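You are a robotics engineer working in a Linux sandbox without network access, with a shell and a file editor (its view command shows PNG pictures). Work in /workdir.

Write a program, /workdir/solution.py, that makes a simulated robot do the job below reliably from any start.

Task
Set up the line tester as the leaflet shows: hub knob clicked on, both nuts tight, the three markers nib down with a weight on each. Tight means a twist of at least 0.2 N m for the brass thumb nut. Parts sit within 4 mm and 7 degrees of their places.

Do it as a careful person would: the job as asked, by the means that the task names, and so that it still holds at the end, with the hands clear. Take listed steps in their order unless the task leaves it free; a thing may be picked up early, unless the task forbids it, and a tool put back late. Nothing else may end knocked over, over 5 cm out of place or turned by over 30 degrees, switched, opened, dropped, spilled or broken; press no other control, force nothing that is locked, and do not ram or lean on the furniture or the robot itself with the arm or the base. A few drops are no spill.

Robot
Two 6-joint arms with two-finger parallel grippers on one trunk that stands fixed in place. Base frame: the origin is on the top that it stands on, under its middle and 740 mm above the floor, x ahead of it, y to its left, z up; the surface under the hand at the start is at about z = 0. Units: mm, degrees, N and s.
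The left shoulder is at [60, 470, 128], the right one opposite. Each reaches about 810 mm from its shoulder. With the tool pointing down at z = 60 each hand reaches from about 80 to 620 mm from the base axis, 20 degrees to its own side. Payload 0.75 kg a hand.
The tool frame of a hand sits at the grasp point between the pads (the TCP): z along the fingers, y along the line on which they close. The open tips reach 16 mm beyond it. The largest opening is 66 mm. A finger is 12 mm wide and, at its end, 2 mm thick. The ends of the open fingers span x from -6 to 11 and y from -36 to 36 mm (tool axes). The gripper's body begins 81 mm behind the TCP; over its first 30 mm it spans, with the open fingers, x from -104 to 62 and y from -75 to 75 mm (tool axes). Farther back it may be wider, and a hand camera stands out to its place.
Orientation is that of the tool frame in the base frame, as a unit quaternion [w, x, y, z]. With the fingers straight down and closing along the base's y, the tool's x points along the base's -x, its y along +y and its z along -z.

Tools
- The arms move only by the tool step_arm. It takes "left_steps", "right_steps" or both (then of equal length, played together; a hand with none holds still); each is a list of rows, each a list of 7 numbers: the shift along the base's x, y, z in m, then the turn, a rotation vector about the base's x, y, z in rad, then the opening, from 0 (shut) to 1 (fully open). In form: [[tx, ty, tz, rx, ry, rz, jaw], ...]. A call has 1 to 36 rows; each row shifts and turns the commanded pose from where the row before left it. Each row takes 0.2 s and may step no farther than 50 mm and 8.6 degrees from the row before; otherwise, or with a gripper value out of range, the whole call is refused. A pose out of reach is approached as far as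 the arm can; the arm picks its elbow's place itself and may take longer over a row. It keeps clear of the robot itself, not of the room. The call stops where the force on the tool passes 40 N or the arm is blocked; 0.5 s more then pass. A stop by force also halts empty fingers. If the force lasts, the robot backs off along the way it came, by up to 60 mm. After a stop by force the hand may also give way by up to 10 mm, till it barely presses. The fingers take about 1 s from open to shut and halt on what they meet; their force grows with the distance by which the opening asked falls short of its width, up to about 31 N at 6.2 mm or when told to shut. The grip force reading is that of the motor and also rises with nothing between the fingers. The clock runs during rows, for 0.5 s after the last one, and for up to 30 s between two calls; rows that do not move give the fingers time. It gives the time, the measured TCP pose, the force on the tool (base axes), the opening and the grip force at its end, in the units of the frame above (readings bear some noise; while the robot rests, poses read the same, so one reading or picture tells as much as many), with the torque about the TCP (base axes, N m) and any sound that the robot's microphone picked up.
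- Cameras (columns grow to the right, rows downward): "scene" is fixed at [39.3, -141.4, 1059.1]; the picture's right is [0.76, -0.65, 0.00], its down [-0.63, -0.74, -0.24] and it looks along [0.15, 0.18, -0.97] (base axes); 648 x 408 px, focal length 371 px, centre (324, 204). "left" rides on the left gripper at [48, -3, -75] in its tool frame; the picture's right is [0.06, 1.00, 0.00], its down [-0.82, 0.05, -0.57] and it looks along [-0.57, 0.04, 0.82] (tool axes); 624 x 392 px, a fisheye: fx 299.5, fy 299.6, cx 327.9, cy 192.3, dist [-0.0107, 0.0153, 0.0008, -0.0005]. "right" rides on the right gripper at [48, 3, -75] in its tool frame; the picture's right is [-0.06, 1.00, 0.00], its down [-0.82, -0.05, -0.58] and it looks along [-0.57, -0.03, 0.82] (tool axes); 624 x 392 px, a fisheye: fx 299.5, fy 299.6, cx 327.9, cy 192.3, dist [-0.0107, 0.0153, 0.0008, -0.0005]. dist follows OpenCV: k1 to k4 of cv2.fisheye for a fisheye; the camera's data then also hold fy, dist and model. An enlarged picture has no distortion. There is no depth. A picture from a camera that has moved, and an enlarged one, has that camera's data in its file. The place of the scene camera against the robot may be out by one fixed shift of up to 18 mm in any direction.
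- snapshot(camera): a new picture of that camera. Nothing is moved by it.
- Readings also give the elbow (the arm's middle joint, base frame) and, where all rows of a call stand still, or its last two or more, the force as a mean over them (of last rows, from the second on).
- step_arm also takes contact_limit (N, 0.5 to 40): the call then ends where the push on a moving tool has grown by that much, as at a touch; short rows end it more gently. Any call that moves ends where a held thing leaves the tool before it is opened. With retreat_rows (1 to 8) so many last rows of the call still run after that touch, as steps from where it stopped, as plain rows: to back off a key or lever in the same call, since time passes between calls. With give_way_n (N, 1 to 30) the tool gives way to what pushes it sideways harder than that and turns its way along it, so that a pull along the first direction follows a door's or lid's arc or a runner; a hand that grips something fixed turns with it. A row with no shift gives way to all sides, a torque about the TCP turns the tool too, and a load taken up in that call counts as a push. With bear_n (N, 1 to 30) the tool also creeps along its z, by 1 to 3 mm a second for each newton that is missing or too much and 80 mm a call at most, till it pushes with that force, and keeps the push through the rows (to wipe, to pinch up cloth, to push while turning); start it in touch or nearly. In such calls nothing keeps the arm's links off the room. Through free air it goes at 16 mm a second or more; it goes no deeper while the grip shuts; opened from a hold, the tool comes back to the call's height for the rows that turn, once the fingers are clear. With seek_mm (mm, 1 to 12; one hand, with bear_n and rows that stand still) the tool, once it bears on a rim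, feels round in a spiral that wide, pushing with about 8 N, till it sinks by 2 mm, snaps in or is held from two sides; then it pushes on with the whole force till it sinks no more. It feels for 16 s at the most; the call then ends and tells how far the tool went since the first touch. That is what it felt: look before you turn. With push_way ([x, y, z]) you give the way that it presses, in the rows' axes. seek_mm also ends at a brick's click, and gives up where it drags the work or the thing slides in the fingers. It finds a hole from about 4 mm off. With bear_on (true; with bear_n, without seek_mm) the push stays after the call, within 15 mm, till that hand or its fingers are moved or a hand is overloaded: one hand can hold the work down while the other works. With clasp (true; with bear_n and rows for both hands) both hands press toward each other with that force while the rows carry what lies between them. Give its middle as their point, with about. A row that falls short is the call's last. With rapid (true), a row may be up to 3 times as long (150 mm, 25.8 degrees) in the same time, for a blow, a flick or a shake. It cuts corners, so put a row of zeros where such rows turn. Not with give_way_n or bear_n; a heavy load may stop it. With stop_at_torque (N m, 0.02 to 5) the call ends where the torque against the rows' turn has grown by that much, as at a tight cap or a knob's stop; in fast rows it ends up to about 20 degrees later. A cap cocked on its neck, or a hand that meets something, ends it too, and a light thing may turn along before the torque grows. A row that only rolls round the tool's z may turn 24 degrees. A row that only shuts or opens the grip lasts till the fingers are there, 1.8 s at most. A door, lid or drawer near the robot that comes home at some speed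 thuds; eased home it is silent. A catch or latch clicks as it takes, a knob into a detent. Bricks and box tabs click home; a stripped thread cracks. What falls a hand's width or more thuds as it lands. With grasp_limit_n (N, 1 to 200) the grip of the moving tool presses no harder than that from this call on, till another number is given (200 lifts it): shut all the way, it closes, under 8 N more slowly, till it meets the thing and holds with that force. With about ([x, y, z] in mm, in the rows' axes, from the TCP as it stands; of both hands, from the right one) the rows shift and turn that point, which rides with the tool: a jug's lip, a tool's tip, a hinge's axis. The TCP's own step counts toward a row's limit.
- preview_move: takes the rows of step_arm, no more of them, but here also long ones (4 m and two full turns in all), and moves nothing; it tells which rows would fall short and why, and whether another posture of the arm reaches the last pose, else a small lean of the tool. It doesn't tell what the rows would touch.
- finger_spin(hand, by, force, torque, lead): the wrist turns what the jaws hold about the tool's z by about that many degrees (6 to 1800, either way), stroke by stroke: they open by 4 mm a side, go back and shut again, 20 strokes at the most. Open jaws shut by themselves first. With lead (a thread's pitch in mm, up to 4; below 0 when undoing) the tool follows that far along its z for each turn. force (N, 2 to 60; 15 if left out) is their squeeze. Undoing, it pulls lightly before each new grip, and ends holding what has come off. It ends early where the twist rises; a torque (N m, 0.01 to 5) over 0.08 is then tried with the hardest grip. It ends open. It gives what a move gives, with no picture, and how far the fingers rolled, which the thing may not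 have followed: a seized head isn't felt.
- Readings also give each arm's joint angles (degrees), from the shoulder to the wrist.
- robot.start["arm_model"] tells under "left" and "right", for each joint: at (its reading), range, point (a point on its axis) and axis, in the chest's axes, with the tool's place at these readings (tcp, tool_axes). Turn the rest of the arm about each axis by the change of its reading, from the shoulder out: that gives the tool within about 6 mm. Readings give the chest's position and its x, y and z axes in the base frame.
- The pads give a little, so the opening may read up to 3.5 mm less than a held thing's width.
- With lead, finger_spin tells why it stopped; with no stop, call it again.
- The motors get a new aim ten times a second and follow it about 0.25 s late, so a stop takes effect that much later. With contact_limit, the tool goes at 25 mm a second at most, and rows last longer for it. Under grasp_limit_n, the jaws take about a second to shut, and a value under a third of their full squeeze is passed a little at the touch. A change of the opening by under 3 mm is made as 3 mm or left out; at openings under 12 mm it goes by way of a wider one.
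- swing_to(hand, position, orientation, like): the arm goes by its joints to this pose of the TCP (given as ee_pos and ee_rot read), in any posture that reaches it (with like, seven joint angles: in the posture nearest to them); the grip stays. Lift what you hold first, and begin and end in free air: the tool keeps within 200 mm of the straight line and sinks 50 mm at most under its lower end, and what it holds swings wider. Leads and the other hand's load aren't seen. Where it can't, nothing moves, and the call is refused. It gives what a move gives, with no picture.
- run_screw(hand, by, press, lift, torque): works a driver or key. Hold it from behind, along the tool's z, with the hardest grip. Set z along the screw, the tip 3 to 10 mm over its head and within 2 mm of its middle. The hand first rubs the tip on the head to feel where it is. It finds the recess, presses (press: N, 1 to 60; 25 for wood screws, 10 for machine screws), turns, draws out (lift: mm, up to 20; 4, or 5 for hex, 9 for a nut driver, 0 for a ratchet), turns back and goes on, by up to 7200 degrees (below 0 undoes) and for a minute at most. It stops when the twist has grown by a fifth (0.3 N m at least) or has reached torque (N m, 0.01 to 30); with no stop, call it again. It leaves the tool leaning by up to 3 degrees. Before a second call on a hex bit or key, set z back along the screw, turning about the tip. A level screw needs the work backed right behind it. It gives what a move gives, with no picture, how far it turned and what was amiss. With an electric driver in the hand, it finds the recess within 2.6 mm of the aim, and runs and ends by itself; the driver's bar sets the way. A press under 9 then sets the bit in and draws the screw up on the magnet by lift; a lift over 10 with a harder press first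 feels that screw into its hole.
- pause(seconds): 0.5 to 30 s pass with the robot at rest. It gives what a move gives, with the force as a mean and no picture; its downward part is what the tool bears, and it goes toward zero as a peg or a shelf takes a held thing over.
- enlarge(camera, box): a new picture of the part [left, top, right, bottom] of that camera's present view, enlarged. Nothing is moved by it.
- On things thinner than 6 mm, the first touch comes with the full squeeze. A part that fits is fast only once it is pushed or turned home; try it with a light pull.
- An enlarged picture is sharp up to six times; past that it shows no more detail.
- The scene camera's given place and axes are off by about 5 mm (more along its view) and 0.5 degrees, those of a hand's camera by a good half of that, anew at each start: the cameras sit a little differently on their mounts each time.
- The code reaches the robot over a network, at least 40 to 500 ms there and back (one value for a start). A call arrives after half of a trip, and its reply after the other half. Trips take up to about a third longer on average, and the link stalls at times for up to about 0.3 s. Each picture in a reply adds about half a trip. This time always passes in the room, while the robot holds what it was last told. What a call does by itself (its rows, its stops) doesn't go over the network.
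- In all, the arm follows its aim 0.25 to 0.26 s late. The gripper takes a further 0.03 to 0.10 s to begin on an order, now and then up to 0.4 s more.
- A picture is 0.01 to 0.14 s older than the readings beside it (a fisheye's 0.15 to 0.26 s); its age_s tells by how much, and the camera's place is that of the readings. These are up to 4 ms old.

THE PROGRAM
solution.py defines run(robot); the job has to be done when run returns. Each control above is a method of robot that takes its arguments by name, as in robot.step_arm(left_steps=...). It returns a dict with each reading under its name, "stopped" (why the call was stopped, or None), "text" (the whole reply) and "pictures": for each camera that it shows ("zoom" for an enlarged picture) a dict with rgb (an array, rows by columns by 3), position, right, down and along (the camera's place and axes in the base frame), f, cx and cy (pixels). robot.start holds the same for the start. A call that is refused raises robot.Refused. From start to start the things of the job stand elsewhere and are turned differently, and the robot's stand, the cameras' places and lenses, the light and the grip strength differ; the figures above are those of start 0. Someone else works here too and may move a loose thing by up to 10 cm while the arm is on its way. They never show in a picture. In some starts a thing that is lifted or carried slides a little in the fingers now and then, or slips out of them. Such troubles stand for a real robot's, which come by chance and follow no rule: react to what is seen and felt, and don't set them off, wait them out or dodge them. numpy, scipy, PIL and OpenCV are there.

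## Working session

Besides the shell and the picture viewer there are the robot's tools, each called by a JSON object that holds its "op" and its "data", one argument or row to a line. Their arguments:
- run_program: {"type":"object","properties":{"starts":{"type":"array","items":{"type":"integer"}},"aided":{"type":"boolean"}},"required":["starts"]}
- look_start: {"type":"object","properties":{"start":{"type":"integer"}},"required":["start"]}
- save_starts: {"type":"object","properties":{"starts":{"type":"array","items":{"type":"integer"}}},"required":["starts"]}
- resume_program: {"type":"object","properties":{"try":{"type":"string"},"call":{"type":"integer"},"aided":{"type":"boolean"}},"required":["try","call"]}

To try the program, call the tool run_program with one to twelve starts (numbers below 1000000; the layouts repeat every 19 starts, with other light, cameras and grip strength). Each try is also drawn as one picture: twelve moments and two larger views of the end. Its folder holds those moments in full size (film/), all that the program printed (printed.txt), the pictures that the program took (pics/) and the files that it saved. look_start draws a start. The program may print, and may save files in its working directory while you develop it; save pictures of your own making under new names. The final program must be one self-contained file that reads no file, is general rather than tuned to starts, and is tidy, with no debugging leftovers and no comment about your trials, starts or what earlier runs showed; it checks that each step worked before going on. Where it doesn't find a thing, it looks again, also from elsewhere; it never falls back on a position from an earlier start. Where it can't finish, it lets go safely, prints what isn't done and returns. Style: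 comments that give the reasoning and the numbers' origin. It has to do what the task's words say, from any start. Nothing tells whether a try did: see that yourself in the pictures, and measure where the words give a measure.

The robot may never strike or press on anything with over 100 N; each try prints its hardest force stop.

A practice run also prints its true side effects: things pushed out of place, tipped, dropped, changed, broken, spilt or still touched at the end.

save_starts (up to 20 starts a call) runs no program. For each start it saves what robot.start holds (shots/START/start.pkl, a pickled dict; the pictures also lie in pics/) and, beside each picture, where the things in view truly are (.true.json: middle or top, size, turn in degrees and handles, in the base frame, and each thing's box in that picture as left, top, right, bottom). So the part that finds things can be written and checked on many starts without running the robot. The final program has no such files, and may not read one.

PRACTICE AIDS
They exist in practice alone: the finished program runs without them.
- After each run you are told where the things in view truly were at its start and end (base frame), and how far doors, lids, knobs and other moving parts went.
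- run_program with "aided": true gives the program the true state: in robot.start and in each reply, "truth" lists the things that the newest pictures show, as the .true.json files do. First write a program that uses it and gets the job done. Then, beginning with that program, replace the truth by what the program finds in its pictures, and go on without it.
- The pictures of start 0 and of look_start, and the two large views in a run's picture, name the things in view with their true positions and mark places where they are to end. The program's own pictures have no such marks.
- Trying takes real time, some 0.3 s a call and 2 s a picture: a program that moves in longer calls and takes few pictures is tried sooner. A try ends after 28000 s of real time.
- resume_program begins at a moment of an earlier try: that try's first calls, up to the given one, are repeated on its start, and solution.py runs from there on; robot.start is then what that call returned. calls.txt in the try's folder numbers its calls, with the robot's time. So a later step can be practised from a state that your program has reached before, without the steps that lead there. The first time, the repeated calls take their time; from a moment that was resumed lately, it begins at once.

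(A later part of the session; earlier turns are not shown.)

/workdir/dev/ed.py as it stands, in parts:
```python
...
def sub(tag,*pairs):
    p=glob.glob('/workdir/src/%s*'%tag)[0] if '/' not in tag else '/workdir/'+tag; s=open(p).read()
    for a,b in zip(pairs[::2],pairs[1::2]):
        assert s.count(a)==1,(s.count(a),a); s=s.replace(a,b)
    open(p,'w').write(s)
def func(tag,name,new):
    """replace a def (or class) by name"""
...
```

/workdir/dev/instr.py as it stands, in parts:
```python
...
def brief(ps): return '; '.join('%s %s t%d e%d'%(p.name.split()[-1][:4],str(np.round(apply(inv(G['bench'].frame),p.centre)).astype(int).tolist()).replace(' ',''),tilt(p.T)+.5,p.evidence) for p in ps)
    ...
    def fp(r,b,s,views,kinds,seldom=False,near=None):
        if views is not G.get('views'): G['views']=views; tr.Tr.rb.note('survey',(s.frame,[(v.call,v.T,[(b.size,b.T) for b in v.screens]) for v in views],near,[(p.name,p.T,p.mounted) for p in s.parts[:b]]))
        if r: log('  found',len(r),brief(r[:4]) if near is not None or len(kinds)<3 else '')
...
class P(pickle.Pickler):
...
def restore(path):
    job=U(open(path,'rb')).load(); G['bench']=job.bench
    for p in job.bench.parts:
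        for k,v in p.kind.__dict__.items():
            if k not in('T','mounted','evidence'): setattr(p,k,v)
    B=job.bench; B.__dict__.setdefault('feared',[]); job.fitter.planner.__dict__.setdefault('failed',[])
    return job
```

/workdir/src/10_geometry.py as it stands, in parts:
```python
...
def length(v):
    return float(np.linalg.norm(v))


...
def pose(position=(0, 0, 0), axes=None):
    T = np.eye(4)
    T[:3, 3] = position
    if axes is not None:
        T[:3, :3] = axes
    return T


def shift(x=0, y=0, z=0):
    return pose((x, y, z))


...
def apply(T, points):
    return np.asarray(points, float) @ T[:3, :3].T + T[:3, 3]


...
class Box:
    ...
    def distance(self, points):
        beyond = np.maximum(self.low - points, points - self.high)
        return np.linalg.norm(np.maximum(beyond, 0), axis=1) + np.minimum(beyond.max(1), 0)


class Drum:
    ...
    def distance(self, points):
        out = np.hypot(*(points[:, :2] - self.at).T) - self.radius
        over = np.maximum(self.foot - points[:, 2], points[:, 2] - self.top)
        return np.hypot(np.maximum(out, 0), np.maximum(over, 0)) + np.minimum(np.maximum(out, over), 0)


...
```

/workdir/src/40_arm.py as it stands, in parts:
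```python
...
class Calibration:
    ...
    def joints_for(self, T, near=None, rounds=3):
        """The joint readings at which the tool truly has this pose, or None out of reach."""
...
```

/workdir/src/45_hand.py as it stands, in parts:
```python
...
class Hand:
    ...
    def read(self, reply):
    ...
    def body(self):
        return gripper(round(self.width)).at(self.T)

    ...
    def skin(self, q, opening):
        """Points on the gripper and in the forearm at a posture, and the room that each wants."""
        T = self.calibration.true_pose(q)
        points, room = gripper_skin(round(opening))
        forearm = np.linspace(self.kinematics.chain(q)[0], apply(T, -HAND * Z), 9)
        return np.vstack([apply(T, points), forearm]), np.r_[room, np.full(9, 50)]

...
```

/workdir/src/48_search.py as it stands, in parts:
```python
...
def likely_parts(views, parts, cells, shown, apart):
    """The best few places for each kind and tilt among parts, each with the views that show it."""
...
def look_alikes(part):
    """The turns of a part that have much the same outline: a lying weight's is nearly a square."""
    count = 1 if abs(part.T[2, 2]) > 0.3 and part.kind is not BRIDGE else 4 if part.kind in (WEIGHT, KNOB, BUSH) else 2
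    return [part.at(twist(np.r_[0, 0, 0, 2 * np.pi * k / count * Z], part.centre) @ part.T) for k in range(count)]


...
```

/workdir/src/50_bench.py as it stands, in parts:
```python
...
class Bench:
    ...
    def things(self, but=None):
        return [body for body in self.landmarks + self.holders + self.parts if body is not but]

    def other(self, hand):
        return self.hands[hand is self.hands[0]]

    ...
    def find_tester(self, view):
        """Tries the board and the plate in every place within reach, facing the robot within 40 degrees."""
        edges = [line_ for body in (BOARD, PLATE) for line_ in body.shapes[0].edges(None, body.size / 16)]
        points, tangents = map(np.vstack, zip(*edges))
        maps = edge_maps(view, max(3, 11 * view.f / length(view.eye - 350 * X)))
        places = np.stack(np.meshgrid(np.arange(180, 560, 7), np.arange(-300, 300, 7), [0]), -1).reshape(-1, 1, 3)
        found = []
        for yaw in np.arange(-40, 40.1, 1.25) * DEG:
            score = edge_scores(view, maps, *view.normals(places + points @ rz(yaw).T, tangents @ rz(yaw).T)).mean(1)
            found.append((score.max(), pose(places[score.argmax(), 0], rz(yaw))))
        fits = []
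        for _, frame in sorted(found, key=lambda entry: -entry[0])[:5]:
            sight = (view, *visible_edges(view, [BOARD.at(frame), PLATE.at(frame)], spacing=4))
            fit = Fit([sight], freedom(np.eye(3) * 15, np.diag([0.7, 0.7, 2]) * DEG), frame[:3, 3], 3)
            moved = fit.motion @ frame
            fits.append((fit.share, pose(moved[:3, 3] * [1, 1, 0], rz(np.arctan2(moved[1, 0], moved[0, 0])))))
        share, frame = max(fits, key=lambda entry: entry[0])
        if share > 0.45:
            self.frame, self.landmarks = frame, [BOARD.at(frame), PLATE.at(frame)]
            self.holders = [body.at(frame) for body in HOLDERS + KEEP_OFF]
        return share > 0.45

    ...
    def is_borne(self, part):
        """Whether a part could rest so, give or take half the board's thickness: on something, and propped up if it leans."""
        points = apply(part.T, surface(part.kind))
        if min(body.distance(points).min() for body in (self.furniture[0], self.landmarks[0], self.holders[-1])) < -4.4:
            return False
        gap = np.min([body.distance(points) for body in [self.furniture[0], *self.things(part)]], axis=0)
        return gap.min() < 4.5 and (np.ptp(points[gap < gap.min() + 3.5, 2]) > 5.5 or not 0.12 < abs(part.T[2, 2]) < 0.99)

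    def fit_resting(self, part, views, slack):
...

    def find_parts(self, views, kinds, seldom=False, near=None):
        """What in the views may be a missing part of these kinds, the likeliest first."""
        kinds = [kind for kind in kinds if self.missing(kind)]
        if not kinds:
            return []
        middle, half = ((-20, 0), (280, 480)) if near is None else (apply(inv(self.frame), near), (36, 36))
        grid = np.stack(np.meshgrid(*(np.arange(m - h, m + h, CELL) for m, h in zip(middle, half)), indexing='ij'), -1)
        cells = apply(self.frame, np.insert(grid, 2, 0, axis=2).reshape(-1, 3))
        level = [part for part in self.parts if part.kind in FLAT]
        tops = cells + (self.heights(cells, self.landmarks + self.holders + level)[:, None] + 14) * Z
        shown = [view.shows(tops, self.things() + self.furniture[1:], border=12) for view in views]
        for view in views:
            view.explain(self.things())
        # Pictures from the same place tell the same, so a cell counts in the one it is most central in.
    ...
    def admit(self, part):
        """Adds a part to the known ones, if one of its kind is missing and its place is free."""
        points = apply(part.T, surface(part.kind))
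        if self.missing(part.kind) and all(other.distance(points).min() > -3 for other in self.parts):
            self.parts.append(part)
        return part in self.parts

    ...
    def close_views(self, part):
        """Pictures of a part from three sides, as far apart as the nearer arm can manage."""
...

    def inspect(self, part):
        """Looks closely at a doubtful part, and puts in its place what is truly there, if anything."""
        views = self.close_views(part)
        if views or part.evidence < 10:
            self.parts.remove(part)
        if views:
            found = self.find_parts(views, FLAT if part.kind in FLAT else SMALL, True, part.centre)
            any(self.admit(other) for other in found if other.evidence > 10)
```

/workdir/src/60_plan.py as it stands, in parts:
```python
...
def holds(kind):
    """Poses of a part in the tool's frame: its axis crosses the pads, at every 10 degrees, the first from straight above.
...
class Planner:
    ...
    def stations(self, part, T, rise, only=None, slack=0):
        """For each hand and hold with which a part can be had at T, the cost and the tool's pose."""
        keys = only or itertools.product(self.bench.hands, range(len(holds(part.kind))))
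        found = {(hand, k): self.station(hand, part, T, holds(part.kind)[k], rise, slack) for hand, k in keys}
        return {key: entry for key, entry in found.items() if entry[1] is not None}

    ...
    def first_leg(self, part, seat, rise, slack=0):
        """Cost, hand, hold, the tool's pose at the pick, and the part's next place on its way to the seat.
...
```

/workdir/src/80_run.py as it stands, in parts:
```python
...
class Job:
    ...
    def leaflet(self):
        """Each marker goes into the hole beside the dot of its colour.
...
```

```bash
cd /workdir; cat src/80_run.py; cat dev/instr.py dev/lib.py dev/devsol.py dev/plan0.py dev/t.sh
```

```text
# ---------------------------------------------------------------------------
# The job.
# ---------------------------------------------------------------------------

ATTEMPTS = 7
# How far a weight may lean off, round by round: the task's 4 mm, less a margin as long as that can be had.
LEANS = (3.2, 3.3, 3.5, 3.7, 4)


class Step:
    """One line of the leaflet: a kind of part, its seat, the height at which it meets what takes it, and that."""

    def __init__(self, kind, y, z, mouth, host=None, fall=0):
        self.kind, self.y, self.z, self.depth, self.host, self.part = kind, y, z, mouth - z, host, None
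        self.short = {KNOB: 3, NUT: THREAD}.get(kind, 0)  # by so much it stays off its seat till pressed or turned
        self.fall = fall  # by so much it is let slide down by itself


def sits(part, seat, short=0):
    """Whether a part is on its seat, or up to so much short of it.

    Its post or hole centres it better than a picture tells: beside them it would be 12 mm off or
    more. A knob or nut gets the benefit of the doubt, since pulling at it would lift the tester,
    and only a marker can hold a weight at that height, however it leans.
    """
    miss, doubt = (part.T - seat)[:3, 3], 3 if part.kind is WEIGHT else 1.6 if short else 1
    return (length(miss[:2]) < 6.5 * doubt and -4 * doubt < miss[2] < short + 3.2 * min(doubt, 2)
            and angle(part.T[:3, 2], Z) < 5.5 * DEG * doubt)


class Job:
    def __init__(self, robot):
        self.bench = Bench(robot)
        self.fitter = Fitter(self.bench)
        self.mishaps = (Trouble, robot.Refused)
        self.steps = []

    def begin(self):
        self.bench.look_for_tester()
        self.bench.survey()
        self.steps = self.leaflet()

    def leaflet(self):
        """Each marker goes into the hole beside the dot of its colour.

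        The thin ring jams if it is pushed down its spindle, and a push on a marker tips the turntable.
        """
        colours = max(itertools.permutations(MARKERS),
                      key=lambda order: sum(self.bench.dots[pair] for pair in zip(HOLES, order)))
        turntable, bridge = Step(TURNTABLE, 0, 29, SPINDLE_TOP), Step(BRIDGE, 0, 79, POST_TOP)
        bushes = [Step(BUSH, y, 79, 91, bridge) for y in HOLES]
        markers = [Step(MARKERS[colour], bush.y, 39, 107, bush, fall=5) for colour, bush in zip(colours, bushes)]
        return [Step(RING, 0, PLATE_TOP, SPINDLE_TOP, fall=11), turntable, Step(CARD, 0, 37, 59, turntable),
                Step(KNOB, 0, 39, 59, turntable), *(Step(SLEEVE, y, PLATE_TOP, POST_TOP) for y in POSTS), bridge,
                *(Step(NUT, y, 91, POST_TOP) for y in POSTS), *bushes, *markers,
                *(Step(WEIGHT, marker.y, 162, 177, marker, fall=5) for marker in markers)]

    def seat(self, step):
        return self.bench.plate.T @ shift(0, step.y, step.z)

    def fetch(self, part, seat, rise):
        """Gets a part into a hand that can put it on its seat, by way of other places if need be."""
        fitter, planner = self.fitter, self.fitter.planner
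        if part.kind is CARD:
            cost, *leg = planner.card_leg(part, seat)
            if cost == np.inf:
                raise Trouble('no way to take the card')
            fitter.pick_card(leg[0], part, *leg[1:])
            return leg[0]
        for _ in range(6):
            # Where there is no way with room to spare, the fingertips may brush what the part lies on.
            legs = (planner.first_leg(part, seat, rise, slack) for slack in (0, 2, 4))
            cost, *leg = next((leg for leg in legs if leg[0] < np.inf), [np.inf])
            if cost == np.inf:
                break
            hand, hold, tool, place = leg
            part.T = tool @ hold
            if part.kind is TURNTABLE:  # once held it fills the picture, so the arm is located at its goal beforehand
                fitter.go_to(hand, shift(z=60) @ fitter.tool_for(hand, part, place, hold, rise))
                self.bench.locate(hand)
            fitter.pick(hand, part, tool)
            if place is seat:
                return hand
            fitter.put(hand, place)
            fitter.let_go(hand)
        raise Trouble(f'no way to take the {part.name}')

    def mount(self, step):
        bench, fitter, seat = self.bench, self.fitter, self.seat(step)
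        loose = [part for part in bench.parts if part.kind is step.kind and not part.mounted]
        if not loose:
            raise Trouble(f'no {step.kind.name} is to be seen')
        part = min(loose, key=lambda part: length(part.centre - seat[:3, 3]))
        hand, height, lean = None, step.short + step.fall, (part.T - seat)[:3, 3] * (X + Y)
        if not sits(part, seat, step.short):
            hand = self.fetch(part, seat, step.depth + 20)
            bench.follow_plate()
            seat = self.seat(step)
            if step.kind is CARD:
                fitter.put_card(hand, seat)
            else:
                fitter.put(hand, seat @ shift(z=height), step.depth - height, step.host and step.host.part)
        elif step.kind is NUT or step.kind is WEIGHT and length(lean) > LEANS[0]:
            hand, tool = fitter.best_hand(part, holds(step.kind)[0])
            fitter.grip(hand, part, tool)
            height = (part.T - seat)[2, 3]
            if step.kind is WEIGHT:
                fitter.straighten(hand, lean)
        if step.kind is NUT:
            fitter.tighten(hand, seat, height)
        if hand and hand.part:
            fitter.let_go(hand, np.clip((hand.T @ hand.hold - seat)[2, 3], 0, step.fall))
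        if step.kind is KNOB:
            fitter.press_home(part)
        bench.follow_plate()
        if not sits(part, self.seat(step)):
            raise Trouble(f'the {part.name} does not sit in its place')
        step.part, part.mounted, part.T = part, True, self.seat(step)

    def shows_on_seat(self, step, part):
        """Looks closely for a part on its seat, or on the way down to it. A weight may lean with its marker."""
        seat = self.seat(step)
        if step.kind is not WEIGHT:
            return self.bench.confirm(part, [shift(z=rise) @ seat for rise in np.arange(0, step.short + 1, 3)])

        def leaning(foot):  # about the middle of the bush, 69 mm below
            return pose(foot, align(Z, foot - seat[:3, 3] + 69 * Z))
        guesses = [seat] + [leaning(apply(seat, (x, y, 0))) for x in range(-18, 19, 4) for y in (-6, -2, 2, 6)]
        if not self.bench.confirm(part, guesses, [other.part for other in self.steps if other.kind in (BRIDGE, BUSH)]):
            return False
        part.T = leaning(part.T[:3, 3])
        step.host.part.T = part.T @ shift(z=step.host.z - step.z)
        return True

    def free_hands(self):
        for hand in sorted(self.bench.hands, key=lambda hand: -hand.T[2, 3]):
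            self.fitter.free(hand)

    def recover(self, step):
        """Frees the hands, and finds out anew how things stand."""
        bench = self.bench
        self.fitter.planner.failed += [hand.aim for hand in bench.hands]
        self.free_hands()
        bench.follow_plate()
        # A part that was let go or let fall over its seat may well be on it.
        part = step.kind.at(self.seat(step))
        bench.parts = [other for other in bench.parts if other.kind is not step.kind or other.mounted
                       or length((other.centre - part.centre)[:2]) > 30]
        if bench.missing(step.kind) and self.shows_on_seat(step, part):
            bench.parts.append(part)
        else:
            bench.survey()

    def insist(self, action, remedy):
        for attempt in range(ATTEMPTS):
            try:
                if attempt:
                    remedy()
                return action()
            except self.mishaps as mishap:
                print(f'Trouble: {mishap}.')
        raise Trouble(f'{ATTEMPTS} attempts have failed')

    def review(self, within):
        """A weight in its place proves all that is under it. One that is farther off is due again."""
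        self.bench.follow_plate()
        for step in self.steps:
            if step.kind is WEIGHT and step.part:
                if not self.shows_on_seat(step, step.part) or length((step.part.T - self.seat(step))[:2, 3]) > within:
                    step.part.mounted, step.part = False, None

    def work(self):
        self.insist(self.begin, self.free_hands)
        for within in LEANS:
            for step in self.steps:
                if not step.part:
                    self.insist(functools.partial(self.mount, step), functools.partial(self.recover, step))
            self.insist(functools.partial(self.review, within), self.free_hands)
            if all(step.part for step in self.steps):
                break


def run(robot):
    job = Job(robot)
    try:
        job.work()
    except Trouble as trouble:
        print(f'Giving up: {trouble}.')
    finally:
        for hand in job.bench.hands * 2:  # twice, in case one hand is in the other's way
            with contextlib.suppress(*job.mishaps):
                job.fitter.free(hand)
    undone = [step.kind.name for step in job.steps if not step.part] if job.steps else ['the whole job']
    print(f'Not done: {", ".join(undone)}.' if undone else 'The line tester is set up.')
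"""dev only: logging wrappers + checkpoints"""
import sys; sys.path.insert(0,'/workdir/dev')
from lib import *
import lib, mytrace as tr, os, re
log,wrap=tr.log,tr.wrap
S=np.array([1,1,1,1/DEG,1/DEG,1/DEG]); G={}
def f(v): return '['+' '.join('%.1f'%x for x in v)+']'
def tilt(T): return angle(T[:3,2],Z)/DEG
def vs_truth(part):
    B=G['bench']; off=np.array([359,-30 if B.frame[1,3]<20 else 70,0]); c=apply(inv(B.frame),part.centre)+off
    m=[(length(c-t['centre']),i,t) for i,t in enumerate(G.get('truth') or []) if part.name.split()[-1] in t['name']]
    s='%s rig%s t%.1f'%(part.name,f(c-off),tilt(part.T))
    if m and min(m)[0]<150: t=min(m)[2]; s+=' (err%s true t%d)'%(f(c-t['centre']),t['tilt'])
    return s
def brief(ps): return '; '.join('%s %s t%d e%d'%(p.name.split()[-1][:4],str(np.round(apply(inv(G['bench'].frame),p.centre)).astype(int).tolist()).replace(' ',''),tilt(p.T)+.5,p.evidence) for p in ps)
def extra(text): return ' | '.join(l for l in text.split('\n') if l and not re.match(r'(time|stops so far|left_|right_|chest|\w+ joints allow)',l))[:400]
def install(robot):
    rb=tr.Tr.rb=Rec(robot); put=rb._put
    def _put(name,k,r,dt):
        if isinstance(r,dict):
            if r.get('pictures'): G['truth']=r.get('truth')
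            if name in('step_arm','finger_spin','swing_to') and extra(r['text']): log('   TEXT',name,extra(r['text']))
        elif isinstance(r,str): log('   ',name,r[:200])
        put(name,k,r,dt)
    rb._put=_put
    if G.get('done'): return rb
    G['done']=1
    wrap(Bench,'__init__',lambda r,b,s,*a: G.update(bench=s))
    def reg(r,b,s,v,d): log('   reg',r and '%.2f/%d'%(r.share,r.count),f(apply(v.T@inv(b),d[0])-d[0]),f(difference(v.T,b)[3:]/DEG))
    wrap(Bench,'register',reg,lambda s,v,d:v.T)
    wrap(Bench,'route',lambda r,b,s,h,g: r[1]>0 and log('   route',h.side,len(r[0]),'short',round(r[1],1)))
    wrap(Hand,'follow',lambda r,b,s,*a,**k: tr.Tr.rb.note('ctl',(s.side,s.wanted,s.heading,s.trim,s.q)))
    wrap(Hand,'approach',lambda r,b,s,*a,**k: log('     appr',f(r*S)))
    wrap(Hand,'glide',lambda r,b,s,T,*a,**k: log('     glide',f(difference(s.T,T)*S),'F',f(r[s.side+'_wrist_force'])))
    wrap(Hand,'set_jaw',lambda r,b,s,o: log('     jaw',o,s.width,r[s.side+'_grip_force']))
    wrap(Hand,'find_own_fingers',lambda r,b,s: log('   fingers',r,f(difference(inv(s.given_mount)@s.mount,np.eye(4))*S)))
    def vi(r,b,s,p): s.call=tr.Tr.rb.n
    wrap(View,'__init__',vi)
    wrap(Bench,'find_tester',lambda r,b,s,v: log('tester',r,r and f(s.frame[:3,3])))
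    def fp(r,b,s,views,kinds,seldom=False,near=None):
        if views is not G.get('views'): G['views']=views; tr.Tr.rb.note('survey',(s.frame,[(v.call,v.T,[(b.size,b.T) for b in v.screens]) for v in views],near,[(p.name,p.T,p.mounted) for p in s.parts[:b]]))
        if r: log('  found',len(r),brief(r[:4]) if near is not None or len(kinds)<3 else '')
    wrap(Bench,'identify',lambda r,b,s,v: log('PARTS',brief([p for p in s.parts if not p.mounted]),'| missing',[k.name for k in FLAT+SMALL if s.missing(k)]))
    wrap(Bench,'inspect',None,lambda s,p: log(' inspect',brief([p])))
    wrap(Bench,'find_parts',fp,lambda s,*a,**k:len(s.parts))
    fit0=lib.refit
    def fitp(part,view,*a,**k):
        r=fit0(part,view,*a,**k); G['fit']=(r,[view],part.T); return r
    lib.refit=fitp
    wrap(Fitter,'watch_card',lambda r,b,s,h,*a,**k: log('  watch',keep('w',h.part),'w',h.width,'moved',f(h.hold[:3,3]-b[:3,3]),f(difference(h.hold,b)[3:]/DEG),vs_truth(h.part)),lambda s,h,*a,**k:h.hold)
    wrap(Fitter,'lower',lambda r,b,s,h,t,d,p: log('  lower',r,f(apply(h.T,p)-apply(t,p)),'calls',tr.Tr.rb.n-b),lambda *a:tr.Tr.rb.n)
    wrap(Job,'mount',lambda r,b,s,st: (log('MOUNTED',st.kind.name),checkpoint(s,str(s.steps.index(st)+1))),lambda s,st: log('STEP',s.steps.index(st)+1,st.kind.name))
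    def keep(tag,part):
        r,views,T=G['fit']; v=views[-1]; p,t=visible_edges(v,[part.at(T)],G['bench'].things(part),5,.7); tr.Tr.rb.note('fit',(v.call,v.T,p,t,tag,T)); return '%.2f/%d'%(r.share,r.count)
    wrap(Fitter,'measure',lambda r,b,s,h,p,*a,**k: log('  measure',keep('m',p),'moved',f(p.centre-b),vs_truth(p)),lambda s,h,p,*a,**k:p.centre)
    wrap(Fitter,'measure_hold',lambda r,b,s,h,*a,**k: log('  hold',keep('h',h.part),'w',h.width,'moved',f(apply(h.hold@inv(b),PAD)-PAD),f(difference(h.hold,b)[3:]/DEG),vs_truth(h.part)),lambda s,h,*a,**k:h.hold)
    def leg(r,b,s,p,seat,*a,**k):
        log(' leg',p.name,'cost %.1f'%r[0],*([r[1].side,'alpha %d'%(angle(r[2][:3,2],-Z)/DEG+.5),'tool tilt %d'%(180.5-tilt(r[3])),'seat' if r[4] is seat else 'via %s t%d'%(f(apply(inv(s.bench.frame),r[4][:3,3])),tilt(r[4]))] if len(r)>1 else []))
    wrap(Planner,'first_leg',leg)
    wrap(Fitter,'put',lambda r,b,s,h,*a,**k: log('  put','tool tilt %d'%(180.5-tilt(h.T)),'q',np.round(h.q/DEG).astype(int)))
    wrap(Fitter,'card_has_sunk',lambda r,b,s,w,c,k: log('  sunk',r,vs_truth(c)))
    wrap(Bench,'confirm',lambda r,b,s,p,*a: log('  confirm',r,int(p.evidence),vs_truth(p)))
    wrap(Bench,'follow_plate',lambda r,b,s: log('   plate %.2f/%d'%(r.share,r.count),f(difference(r.motion@b,s.frame)[[0,1,5]]*S[[0,1,5]]),'MOVED' if b is not s.plate.T else ''),lambda s:s.plate.T)
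    def leans():
        t=G.get('truth') or []; b=[x for x in t if 'bridge' in x['name']]; W=[x for x in t if 'weight' in x['name'] and x['centre'][2]>150]
        return ' '.join('%s t%d'%(np.array(x['centre']).astype(int),x['tilt']) for x in b+W)
    wrap(Job,'shows_on_seat',lambda r,b,s,st,p: log('  LEAN',r,f((p.T-s.seat(st))[:3,3]),'|',leans()))
    wrap(Fitter,'straighten',lambda r,b,s,h,l: log('  STRAIGHTEN',f(l),'went',f((h.T@h.hold-h.source)[:3,3])))
    wrap(Job,'begin',lambda r,b,s: checkpoint(s,'0'))
    wrap(Job,'review',lambda r,b,s,w: log('REVIEW',[bool(x.part) for x in s.steps[-3:]]))
    wrap(Job,'recover',None,lambda s,st: log('RECOVER'))
    wrap(Hand,'roll',lambda r,b,s,t,*a,**k: log('     roll %.0f'%(t/DEG),r,'twist %.2f'%s.twist,'foot',f((inv(G['bench'].frame)@s.T@s.hold)[:3,3])))
    wrap(Trouble,'__init__',lambda r,b,s,*a: log('TROUBLE',*a))
    return rb
NAMES={k.name:k for k in FLAT+SMALL}
class P(pickle.Pickler):
    def persistent_id(s,o):
        if isinstance(o,Rec): return 'robot'
        if o is tr.Tr.rb.Refused: return 'refused'
        if isinstance(o,Kind) and o.kind is o: return o.name
class U(pickle.Unpickler):
    def persistent_load(s,k): return tr.Tr.rb if k=='robot' else getattr(tr.Tr.rb,'Refused',Trouble) if k=='refused' else NAMES[k]
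def checkpoint(job,tag):
    with open('ck_%s.pkl'%tag,'wb') as fh: P(fh).dump(job)
    log('CHECKPOINT',tag)
def restore(path):
    job=U(open(path,'rb')).load(); G['bench']=job.bench
    for p in job.bench.parts:
        for k,v in p.kind.__dict__.items():
            if k not in('T','mounted','evidence'): setattr(p,k,v)
    B=job.bench; B.__dict__.setdefault('feared',[]); job.fitter.planner.__dict__.setdefault('failed',[])
    return job
"""dev: load the src pieces into one namespace"""
import glob,sys
sys.path.insert(0,'/workdir/dev')
from rec import *
from mont import mont
for _f in sorted(glob.glob('/workdir/src/*.py')):
    exec(compile(open(_f).read(),_f,'exec'))
np.set_printoptions(precision=2,suppress=True,linewidth=200)
def draw(view,points=None,hits=None,scale=1,g=0.7,text=''):
    im=np.clip(255*(view.rgb[...,::-1]/np.percentile(view.rgb,99.5))**g,0,255).astype(np.uint8)
    im=cv2.resize(im,None,fx=scale,fy=scale,interpolation=cv2.INTER_CUBIC if scale>=1 else cv2.INTER_AREA)
    if points is not None and len(points):
        for k,p in enumerate(np.clip((view.project(points)+.5)*scale-.5,-99,9999)):
            c=(0,255,0) if hits is None or hits[k]>0.4 else (0,0,255)
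            cv2.circle(im,(int(round(p[0]*16)),int(round(p[1]*16))),12,c,-1,cv2.LINE_AA,4)
    cv2.putText(im,text,(4,14),0,0.5,(0,255,255),1)
    return im
def save(ims,cols=3): mont(ims,min(cols,len(ims)),'/workdir/tmp/m.png')
import sys; sys.path.insert(0,'/workdir/dev')
import instr, lib, time, resource
def run(robot):
    lib.run(instr.install(robot)); instr.log('cpu',time.process_time(),'MB',resource.getrusage(0).ru_maxrss//1000)
"""offline: plan the whole job from survey checkpoints"""
import sys; sys.path.insert(0,'/workdir/dev')
from instr import *
from multiprocessing import Pool
def go(d):
    job=restore(d+'/ck_0.pkl'); B=job.bench; P=job.fitter.planner; job.steps=job.leaflet(); out=[]
    for st in job.steps:
        seat=job.seat(st); loose=[p for p in B.parts if p.kind is st.kind and not p.mounted]
        if not loose: part=st.kind.at(seat); B.parts.append(part); out.append('none')
        else:
          part=min(loose,key=lambda p:length(p.centre-seat[:3,3])); s=part.name.split()[-1][:4]+':'
          if part.kind is CARD: s+='%.0f'%P.card_leg(part,seat)[0]
          else:
            for _ in range(5):
                c,*leg=P.first_leg(part,seat,st.depth+20)
                if c==np.inf: s+='FAIL'; break
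                s+='%s%d/%d(%.0f)'%(leg[0].side[0],angle(leg[1][:3,2],-Z)/DEG+.5,180.5-tilt(leg[2]),c); part.T=leg[3]
                if leg[3] is seat: break
          out.append(s)
        part.T=seat; part.mounted=True; st.part=part
    return d[5:]+' '+' '.join(out)
if __name__=='__main__':
    for r in Pool(2).imap(go,sys.argv[1:]): print(r)
#!/bin/bash
# t.sh RUN from to [extra grep -v patterns]: trace lines between calls
f=$(ls -d /workdir/runs/$1)/trace.txt
awk -v a=$2 -v b=$3 '$1>=a && $1<=b {$2=""; print}' $f | grep -v -E "${4:-reg|appr|CHECKP|MOUNTED}" | cut -c1-${W:-230}
```

```bash
cd /workdir; cat dev/ed.py dev/offline.py dev/rec.py dev/mytrace.py dev/truths.py; ls runs/018_start16 | head -30; df -h /workdir | tail -1
```

```text
"""dev: tiny patch helper"""
import glob
def sub(tag,*pairs):
    p=glob.glob('/workdir/src/%s*'%tag)[0] if '/' not in tag else '/workdir/'+tag; s=open(p).read()
    for a,b in zip(pairs[::2],pairs[1::2]):
        assert s.count(a)==1,(s.count(a),a); s=s.replace(a,b)
    open(p,'w').write(s)
def func(tag,name,new):
    """replace a def (or class) by name"""
    import ast
    p=glob.glob('/workdir/src/%s*'%tag)[0]; s=open(p).read(); body=ast.parse(s).body
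    for part in name.split('.'):
        n=[x for x in body if getattr(x,'name',None)==part]; assert len(n)==1,name; n=n[0]; body=n.body
    L=s.split('\n'); a=min([n.lineno]+[d.lineno for d in n.decorator_list])
    L[a-1:n.end_lineno+(0 if new else 1 if '.' in name else 2)]=new.strip('\n').split('\n') if new else []
    open(p,'w').write('\n'.join(L))
"""setup(dir,k): bench + views of the k-th logged search"""
import sys; sys.path.insert(0,'/workdir/dev')
from lib import *
import time,types,instr
def setup(d,k=0,L=None):
    L=L or load(d,False,99 if k else 2); calls=[e for e in L if e[0]!='note']
    st=dict(calls[0][2]); st['pictures']={c:dec(p) for c,p in st['pictures'].items()}
    B=Bench(types.SimpleNamespace(start=st)); instr.G['bench']=B
    frame,vs,near,parts=[e[2] for e in L if e[0]=='note' and e[1]=='survey'][k]
    B.frame=frame; B.landmarks=[BOARD.at(frame),PLATE.at(frame)]; B.holders=[b.at(frame) for b in HOLDERS+KEEP_OFF]
    for n,T,m in parts: B.parts.append(instr.NAMES[n].at(T)); B.parts[-1].mounted=m
    views=[]; truth={}
    for call,T,scr in vs:
        v=View(dec(calls[call][2]['pictures']['zoom'])); v.T=T; v.call=call; v.screens=[(LINK if abs(sz-LINK.size)<1e-6 else gripper(66)).at(t) for sz,t in scr]; views.append(v)
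        for t in calls[call][2].get('truth') or []: truth[(t['name'],tuple(t['centre']))]=t
    B.near=near
    return B,views,truth
def crop(v,part,others=(),scale=2,r=90):
    p,t=visible_edges(v,[part],others,5,.7); h=Fit([(v,p,t)],any_way(.001,.0001),v.eye,.8).hits if len(p) else None
    im=draw(v,p,h,scale); c=(v.project(part.centre)*scale).astype(int); r=int(r*scale); im=np.pad(im,((r,r),(r,r),(0,0)))
    return im[c[1]:c[1]+2*r,c[0]:c[0]+2*r]
"""dev only: records every call and reply into log.pkl (stream of pickles)"""
import pickle, time, cv2, numpy as np
class Rec:
    def __init__(s, robot):
        s._r=robot; s.Refused=robot.Refused; s.start=robot.start; s._f=open('log.pkl','wb'); s.n=0; s._k=0
        s._put('start',{},robot.start,0)
    def _put(s,name,k,r,dt):
        if isinstance(r,dict):
            r=dict(r); r['pictures']={c:{**p,'rgb':cv2.imencode('.png',np.ascontiguousarray(p['rgb']),[cv2.IMWRITE_PNG_COMPRESSION,1])[1]} for c,p in r.get('pictures',{}).items()}
        if s._f.tell()>30e6: s._k+=1; s._f=open('log.pkl.%02d'%s._k,'wb')
        pickle.dump((name,k,r,dt),s._f); s._f.flush()
    def note(s,tag,obj):
        pickle.dump(('note',tag,obj,0),s._f); s._f.flush()
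    def __getattr__(s,name):
        fn=getattr(s._r,name)
        def f(**k):
            t=time.time()
            try: r=fn(**k)
            except s.Refused as e:
                s.n+=1; s._put(name,k,'REFUSED '+str(e),0); raise
            s.n+=1; s._put(name,k,r,time.time()-t); return r
        return f
def load(d,decode=True,files=99):
    out=[]
    import glob
    for fn in sorted(glob.glob(d+'/log.pkl*'))[:files]:
      with open(fn,'rb') as f:
        while True:
            try: e=pickle.load(f)
            except (EOFError,pickle.UnpicklingError): break
            if decode and e[0]!='note' and isinstance(e[2],dict):
                for p in e[2]['pictures'].values(): p['rgb']=cv2.imdecode(p['rgb'],1)
            out.append(e)
    return out
def dec(p):
    return p if p['rgb'].ndim==3 else {**p,'rgb':cv2.imdecode(p['rgb'],1)}
def last(k=1):
    import glob
    return sorted(glob.glob('/workdir/runs/*'))[-k]
def rundir(n):
    import glob
    return glob.glob('/workdir/runs/%03d_*'%int(n))[0]
"""dev only: instruments the program from outside"""
import time, functools, pickle, numpy as np
class Tr:
    f=None; rb=None; t0=time.time(); depth=0
def log(*a):
    if Tr.f is None: Tr.f=open('trace.txt','w')
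    print('%4d %4d'%(Tr.rb.n if Tr.rb else 0,time.time()-Tr.t0),' '*Tr.depth,*a,file=Tr.f,flush=True)
def wrap(cls,name,after=None,before=None):
    fn=getattr(cls,name)
    @functools.wraps(fn)
    def w(*a,**k):
        b=before(*a,**k) if before else None
        r=fn(*a,**k)
        if after: after(r,b,*a,**k)
        return r
    setattr(cls,name,w)
"""truths.py RUNGLOB word : changes of a thing's true place over a run"""
import sys,glob; sys.path.insert(0,'/workdir/dev')
from rec import *
for d in sorted(glob.glob('/workdir/runs/'+sys.argv[1])):
    L=[e for e in load(d,False) if e[0]!='note']; last=None; s=''
    for i,e in enumerate(L):
        if isinstance(e[2],dict) and e[2].get('pictures'):
            t=[t for t in e[2].get('truth') or [] if sys.argv[2] in t['name']]
            if t:
                if last is None and len(sys.argv)>3: print(t[0])
                v=str([(x['centre'],x.get('turn',x.get('yaw')),x.get('tilt')) for x in t]).replace(' ','')
                if v!=last: s+=' %d:%s'%(i,v)
                last=v
    print(d.split('/')[-1],s[:900])
calls.txt
ck_0.pkl
ck_1.pkl
ck_2.pkl
ck_3.pkl
ck_4.pkl
ck_5.pkl
ck_6.pkl
ck_7.pkl
ck_8.pkl
film.png
log.pkl
log.pkl.01
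log.pkl.02
log.pkl.03
log.pkl.04
log.pkl.05
log.pkl.06
log.pkl.07
log.pkl.08
log.pkl.09
log.pkl.10
log.pkl.11
log.pkl.12
log.pkl.13
log.pkl.14
printed.txt
solution.py
trace.txt
/dev/vda        252G  3.9G   78G   5% /
```

```bash
cd /workdir; cat > tmp/e.py <<'EOF'
from ed import *
sub('50','''    def find_parts(self, views, kinds, seldom=False, near=None):
        """What in the views may be a missing part of these kinds, the likeliest first."""''',
'''    def find_parts(self, views, kinds, seldom=False, suspect=None):
        """What may be a missing part of these kinds, anywhere in the views or round a suspect; the likeliest first."""''',
'''middle, half = ((-20, 0), (280, 480)) if near is None else (apply(inv(self.frame), near), (36, 36))''',
'''middle, half = (apply(inv(self.frame), suspect.centre), (36, 36)) if suspect else ((-20, 0), (280, 480))''',
'''        found = []
        for guess, seen_in in likely_parts(views, stances, cells.reshape(*grid.shape[:2], 3), shown, 9 if near is None else 3):
            for part in look_alikes(guess):
                fit = self.fit_resting(part, seen_in, 0.4 if near is None else ODD_POSTURES)''',
'''        guesses = list(likely_parts(views, stances, cells.reshape(*grid.shape[:2], 3), shown, 3 if suspect else 9))
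        found = []
        for guess, seen_in in guesses + [(suspect, views)] * bool(suspect):
            for part in look_alikes(guess):
                fit = self.fit_resting(part, seen_in, ODD_POSTURES if suspect else 0.4)''',
'''        if min(body.distance(points).min() for body in (self.furniture[0], self.landmarks[0], self.holders[-1])) < -4.4:
            return False''',
'''        solid = [self.furniture[0], self.landmarks[0], self.holders[-1]] + self.holders[:part.kind not in MARKERS.values()]
        if min(body.distance(points).min() for body in solid) < -4.4:
            return False''')
func('50','Bench.inspect','''
    def inspect(self, part):
        """Looks closely at a doubtful part, and puts in its place what is truly there, if anything."""
        views = self.close_views(part)
        self.parts.remove(part)
        found = self.find_parts(views, FLAT if part.kind in FLAT else SMALL, True, part) if views else []
        found += [part] * bool(not views or part.evidence > 20)  # twice the best chance likeness
        any(self.admit(other) for other in found if other.evidence > 10)
''')
sub('dev/instr.py','''    def fp(r,b,s,views,kinds,seldom=False,near=None):
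''','''    def fp(r,b,s,views,kinds,seldom=False,suspect=None):
        near=suspect and (suspect.name,suspect.T,suspect.evidence)
''')
EOF
dev/py tmp/e.py
cat > dev/build.py <<'EOF'
"""concatenate src into solution.py (or given path)"""
import glob,sys
s='\n\n\n'.join(open(f).read().strip('\n') for f in sorted(glob.glob('/workdir/src/*.py')))+'\n'
out=sys.argv[1] if len(sys.argv)>1 else '/workdir/solution.py'
open(out,'w').write(s); compile(s,out,'exec'); print(len(s.split('\n')),'lines; longest',max(map(len,s.split('\n'))))
EOF
dev/py dev/build.py tmp/sol.py; time dev/py dev/plan0.py runs/018_* runs/017_start15 runs/017_start8
```

```text
2296 lines; longest 132
018_start12 ring:r0/31(9) turn:l10/10(6) card:9 knob:r0/0(6) slee:r60/30(10) slee:r30/30(6) brid:r0/0(6) nut:r0/0(7) nut:l20/20(13)l0/0(7) bush:r20/20(7) bush:r0/0(6) bush:r20/20(7) mark:l20/19(6) mark:l40/39(7) mark:l20/19(6) weig:l10/10(7) weig:r30/30(7) weig:l10/10(6)
018_start16 ring:r20/20(9) turn:l0/0(6) card:8 knob:r20/20(7) slee:r10/10(6) slee:r50/40(10) brid:l0/0(6) nut:l30/30(14)r0/0(7) none bush:r30/30(7) bush:r20/20(6) bush:r40/40(9) mark:l10/9(6) mark:l20/19(6) mark:l10/9(5) weig:l0/0(6) weig:FAIL weig:l60/31(9)
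018_start3 ring:r30/8(8) turn:l10/10(7) card:8 knob:r0/0(6) slee:r10/10(5) slee:FAIL brid:r0/0(6) nut:r0/0(7) nut:l20/20(13)l0/0(7) bush:r20/20(6) bush:r130/50(18)r60/30(9) bush:r20/20(7) mark:l20/20(6) mark:l40/40(7) mark:l20/20(6) weig:l20/20(7) weig:l40/40(7) weig:l120/29(17)l60/30(9)
018_start9 ring:l40/40(11) turn:l0/0(6) card:7 knob:r90/0(15)l50/40(9) slee:r10/10(6) slee:r60/30(17)l30/30(6) brid:l10/10(6) nut:r0/1(7) nut:l140/40(28)l50/40(16)l0/0(7) bush:r30/30(8) bush:r20/20(7) bush:r40/40(10) mark:l10/9(6) mark:l20/19(6) mark:l0/1(5) weig:l10/10(7) weig:FAIL weig:l40/40(8)
017_start15 ring:r20/20(9) turn:l0/0(6) card:8 knob:r30/5(6) slee:r10/10(6) slee:r50/50(10) brid:l0/0(6) nut:r0/0(7) nut:FAIL bush:l20/20(7) bush:r20/20(7) bush:r40/40(10) mark:l10/9(6) mark:l20/20(6) mark:l0/1(6) weig:l0/0(6) weig:l20/20(7) weig:l60/31(9)
017_start8 ring:r30/2(9) turn:l0/0(6) card:8 knob:r20/20(7) slee:r10/10(6) slee:r50/50(10) none nut:r0/0(7) nut:l30/30(14)l0/0(7) bush:r30/30(7) bush:r20/20(7) bush:r140/40(18)l60/30(9) mark:l10/9(6) mark:l20/19(6) mark:l0/1(6) weig:l0/0(6) weig:l60/29(9) weig:l90/30(24)l60/30(9)
real	3m35.495s
user	5m50.841s
sys	0m0.089s
```

```bash
cd /workdir; dev/py - <<'EOF'
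from ed import *
sub('dev/plan0.py','''                c,*leg=P.first_leg(part,seat,st.depth+20)
''','''                for sl in (0,2,4):
                    c,*leg=P.first_leg(part,seat,st.depth+20,sl)
                    if c<np.inf: break
                    s+='~'
''')
EOF
cat > tmp/a.py <<'EOF'
from instr import *
for d in ('runs/018_start16','runs/018_start9'):
    job=restore(d+'/ck_0.pkl'); B=job.bench; P=job.fitter.planner; job.steps=job.leaflet()
    print(B.frame[:3,3],brief([p for p in B.parts if p.kind is WEIGHT]))
    for st in job.steps:
        seat=job.seat(st); loose=[p for p in B.parts if p.kind is st.kind and not p.mounted]
        if not loose: part=st.kind.at(seat); B.parts.append(part)
        else: part=min(loose,key=lambda p:length(p.centre-seat[:3,3]))
        if st.kind is WEIGHT:
            S_=P.stations(part,seat,st.depth+20)
            print(st.y,'seat',' '.join('%s%d:%.1f%s'%(h.side[0],k*10,c,'*' if (inv(holds(WEIGHT)[k])@h.mount)[2,2]<-.69 else '') for (h,k),(c,t) in S_.items()))
            S_=P.stations(part,part.T,35)
            print(st.y,'pick',' '.join('%s%d:%.1f'%(h.side[0],k*10,c) for (h,k),(c,t) in S_.items()))
        part.T=seat; part.mounted=True; st.part=part
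EOF
dev/py tmp/a.py
```

```text
[359.32  72.62   0.  ] weig [-148,275,19] t0 e52; weig [-141,354,19] t0 e37; weig [-14,392,12] t91 e57
34 seat r40:2.1 r50:2.6 r60:3.2 r300:2.3* r310:1.8* r320:1.7* l0:0.9* l10:0.9* l20:1.2 l30:1.6 l40:2.1 l50:2.6 l60:3.2 l300:2.2* l310:1.7* l320:1.4* l330:1.2* l340:1.0* l350:0.9*
34 pick l0:1.1 l10:1.7 l20:2.8 l30:2.7 l40:3.1 l50:3.7 l60:5.6 l320:1.8 l330:1.6 l340:1.7 l350:1.9
-55 seat r20:1.4 r30:1.5 r40:2.0 r50:2.5 r60:3.1 r300:2.1* r310:1.7* r320:1.4* r330:1.2* r340:1.3* l10:1.5* l20:1.2 l30:1.5 l40:2.0 l50:2.5 l60:3.1 l300:2.1* l310:1.7* l320:1.4* l330:1.2* l340:1.1* l350:1.5*
-55 pick 
74 seat r40:6.8 r50:5.4 l0:0.8* l10:0.9* l20:1.2 l30:1.5 l40:2.1 l50:2.6 l60:3.2 l300:2.1* l310:1.7* l320:1.4* l330:1.1* l340:1.0* l350:0.8*
74 pick l50:2.2 l60:2.0 l70:1.7 l80:1.5 l90:1.4 l100:1.7 l110:2.2 l120:2.8 l240:2.1 l250:1.6 l260:1.4 l270:1.4 l280:1.7 l290:2.2 l300:2.8 l310:3.3 l320:3.8
[354.28  65.55   0.  ] weig [-144,374,19] t0 e36; weig [-128,266,19] t0 e35; weig [-128,321,19] t0 e32
34 seat r40:2.2 r50:2.5 r60:3.2 r300:2.2* r310:1.8* r320:1.8* l0:0.9* l10:0.9* l20:1.1 l30:1.5 l40:2.0 l50:2.6 l60:3.2 l300:2.2* l310:1.7* l320:1.4* l330:1.1* l340:1.0* l350:0.9*
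34 pick l0:1.9 l10:1.9 l20:2.1 l30:3.7 l40:3.4 l50:4.0 l60:6.0 l320:2.5 l330:2.2 l340:2.5 l350:1.8
-55 seat r20:1.5 r30:1.5 r40:1.9 r50:2.5 r60:3.1 r300:2.1* r310:1.7* r320:1.4* r330:1.2* r340:1.4* l10:1.7* l20:1.2 l30:1.5 l40:1.9 l50:2.6 l60:3.2 l300:2.2* l310:1.7* l320:1.4* l330:1.2* l340:1.1* l350:1.6*
-55 pick 
74 seat r50:5.9 l0:0.8* l10:0.9* l20:1.1 l30:1.5 l40:2.0 l50:2.5 l60:3.1 l300:2.1* l310:1.7* l320:1.3* l330:1.1* l340:1.0* l350:0.9*
74 pick l20:3.3 l30:4.4 l40:4.3 l50:4.1 l60:6.1 l320:2.2 l330:2.7 l340:3.2
```

```bash
cd /workdir; cat > tmp/a.py <<'EOF'
from instr import *
for d in ('runs/018_start16','runs/018_start9'):
    job=restore(d+'/ck_0.pkl'); B=job.bench; P=job.fitter.planner; job.steps=job.leaflet()
    for st in job.steps:
        seat=job.seat(st); loose=[p for p in B.parts if p.kind is st.kind and not p.mounted]
        if not loose: part=st.kind.at(seat); B.parts.append(part)
        else: part=min(loose,key=lambda p:length(p.centre-seat[:3,3]))
        if st.kind is WEIGHT and st.y==-55:
            print(d,part.centre)
            for sl in (0,2,4):
                S_=P.stations(part,part.T,35,slack=sl)
                print(sl,'pick',' '.join('%s%d:%.1f'%(h.side[0],k*10,c) for (h,k),(c,t) in S_.items()))
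            h=B.hands[1]; obs=B.things(part)+B.furniture
            for k in (0,1,35):
              for spin in range(0,360,15):
                tool=part.T@pose(axes=rz(spin*DEG))@inv(holds(WEIGHT)[k]); q=h.calibration.joints_for(tool,h.REST,1); q2=h.calibration.joints_for(shift(z=35)@tool,h.REST,1)
                if q is None: continue
                pts,room=h.skin(q,35); g=[(b.distance(pts)-room).min() for b in obs]; i=np.argmin(g)
                if g[i]>-8 and h.kinematics.room(q)>-8: print(k,spin,np.round(q/DEG).astype(int),'room %.0f %.0f'%(h.kinematics.room(q),h.kinematics.room(q2)),'gap %.1f'%g[i],i-len(obs),getattr(obs[i],'name',i))
        part.T=seat; part.mounted=True; st.part=part
print(h.kinematics.limits/DEG)
EOF
dev/py tmp/a.py
```

```text
runs/018_start16 [214.33 425.25  19.26]
0 pick 
2 pick l10:7.0 l350:7.3
4 pick l10:7.0 l20:11.5 l60:15.7 l310:19.4 l350:7.3
0 195 [-15 -23 155  -2  48 150] room 23 25 gap -7.5 -1 27
1 120 [ -22  -16  150    5   54 -147] room 28 29 gap -1.3 -26 2
1 135 [ -20  -15  149    3   55 -158] room 17 18 gap -0.7 -1 27
1 150 [ -17  -15  149    0   56 -169] room 6 6 gap -6.5 -1 27
1 165 [-15 -14 149  -2  56 180] room -5 -5 gap -3.9 -1 27
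1 180 [-12 -15 149  -5  56 169] room 6 6 gap -6.3 -1 27
1 195 [-10 -15 149  -7  55 159] room 16 17 gap -0.8 -26 2
1 210 [ -7 -16 150 -10  54 148] room 27 29 gap -5.7 -1 27
35 0 [-12 -14 148  -5  55 -10] room 30 33 gap -3.3 -1 27
35 15 [ -9 -15 149  -7  55 -21] room 29 33 gap -4.1 -26 2
35 300 [-22 -16 150   5  54  33] room 28 32 gap -5.1 -26 2
35 315 [-20 -15 149   2  55  22] room 29 33 gap -4.1 -26 2
35 330 [-17 -14 148   0  55  11] room 30 33 gap -3.3 -1 27
35 345 [-14 -14 148  -3  55   1] room 30 33 gap -1.5 -1 27
runs/018_start9 [226.02 386.48  19.26]
0 pick 
2 pick l0:6.5
4 pick l0:6.5 l10:11.1
0 0 [-24 -16 149   0  49 -26] room 29 33 gap -1.4 -26 2
0 15 [-24 -16 149   0  49 -40] room 29 33 gap -6.8 -26 2
0 165 [-24 -17 150   0  48 169] room 6 6 gap -5.2 -1 27
0 180 [-25 -17 150   0  48 154] room 21 21 gap -5.2 -1 27
0 195 [-25 -17 150   0  48 139] room 28 32 gap -5.2 -1 27
0 345 [-25 -16 149   0  48 -11] room 29 33 gap -5.9 -26 2
1 0 [-30 -23 155   8  41 -37] room 23 27 gap -4.1 -1 27
1 15 [-32 -21 154  11  42 -56] room 24 28 gap -3.4 -26 2
1 165 [-23 -10 144  -2  57 172] room 3 3 gap -5.9 -26 2
1 180 [-21 -10 144  -4  57 161] room 14 15 gap -2.7 -26 2
35 0 [-21  -9 143  -4  57 -19] room 35 38 gap -7.9 -26 2
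[[-175.  175.]
 [-104.   70.]
 [   2.  178.]
 [-175.  175.]
 [-105.  126.]
 [-175.  175.]]
```

```bash
cd /workdir; cp dev/devsol.py solution.py
```

```text
(no output)
```

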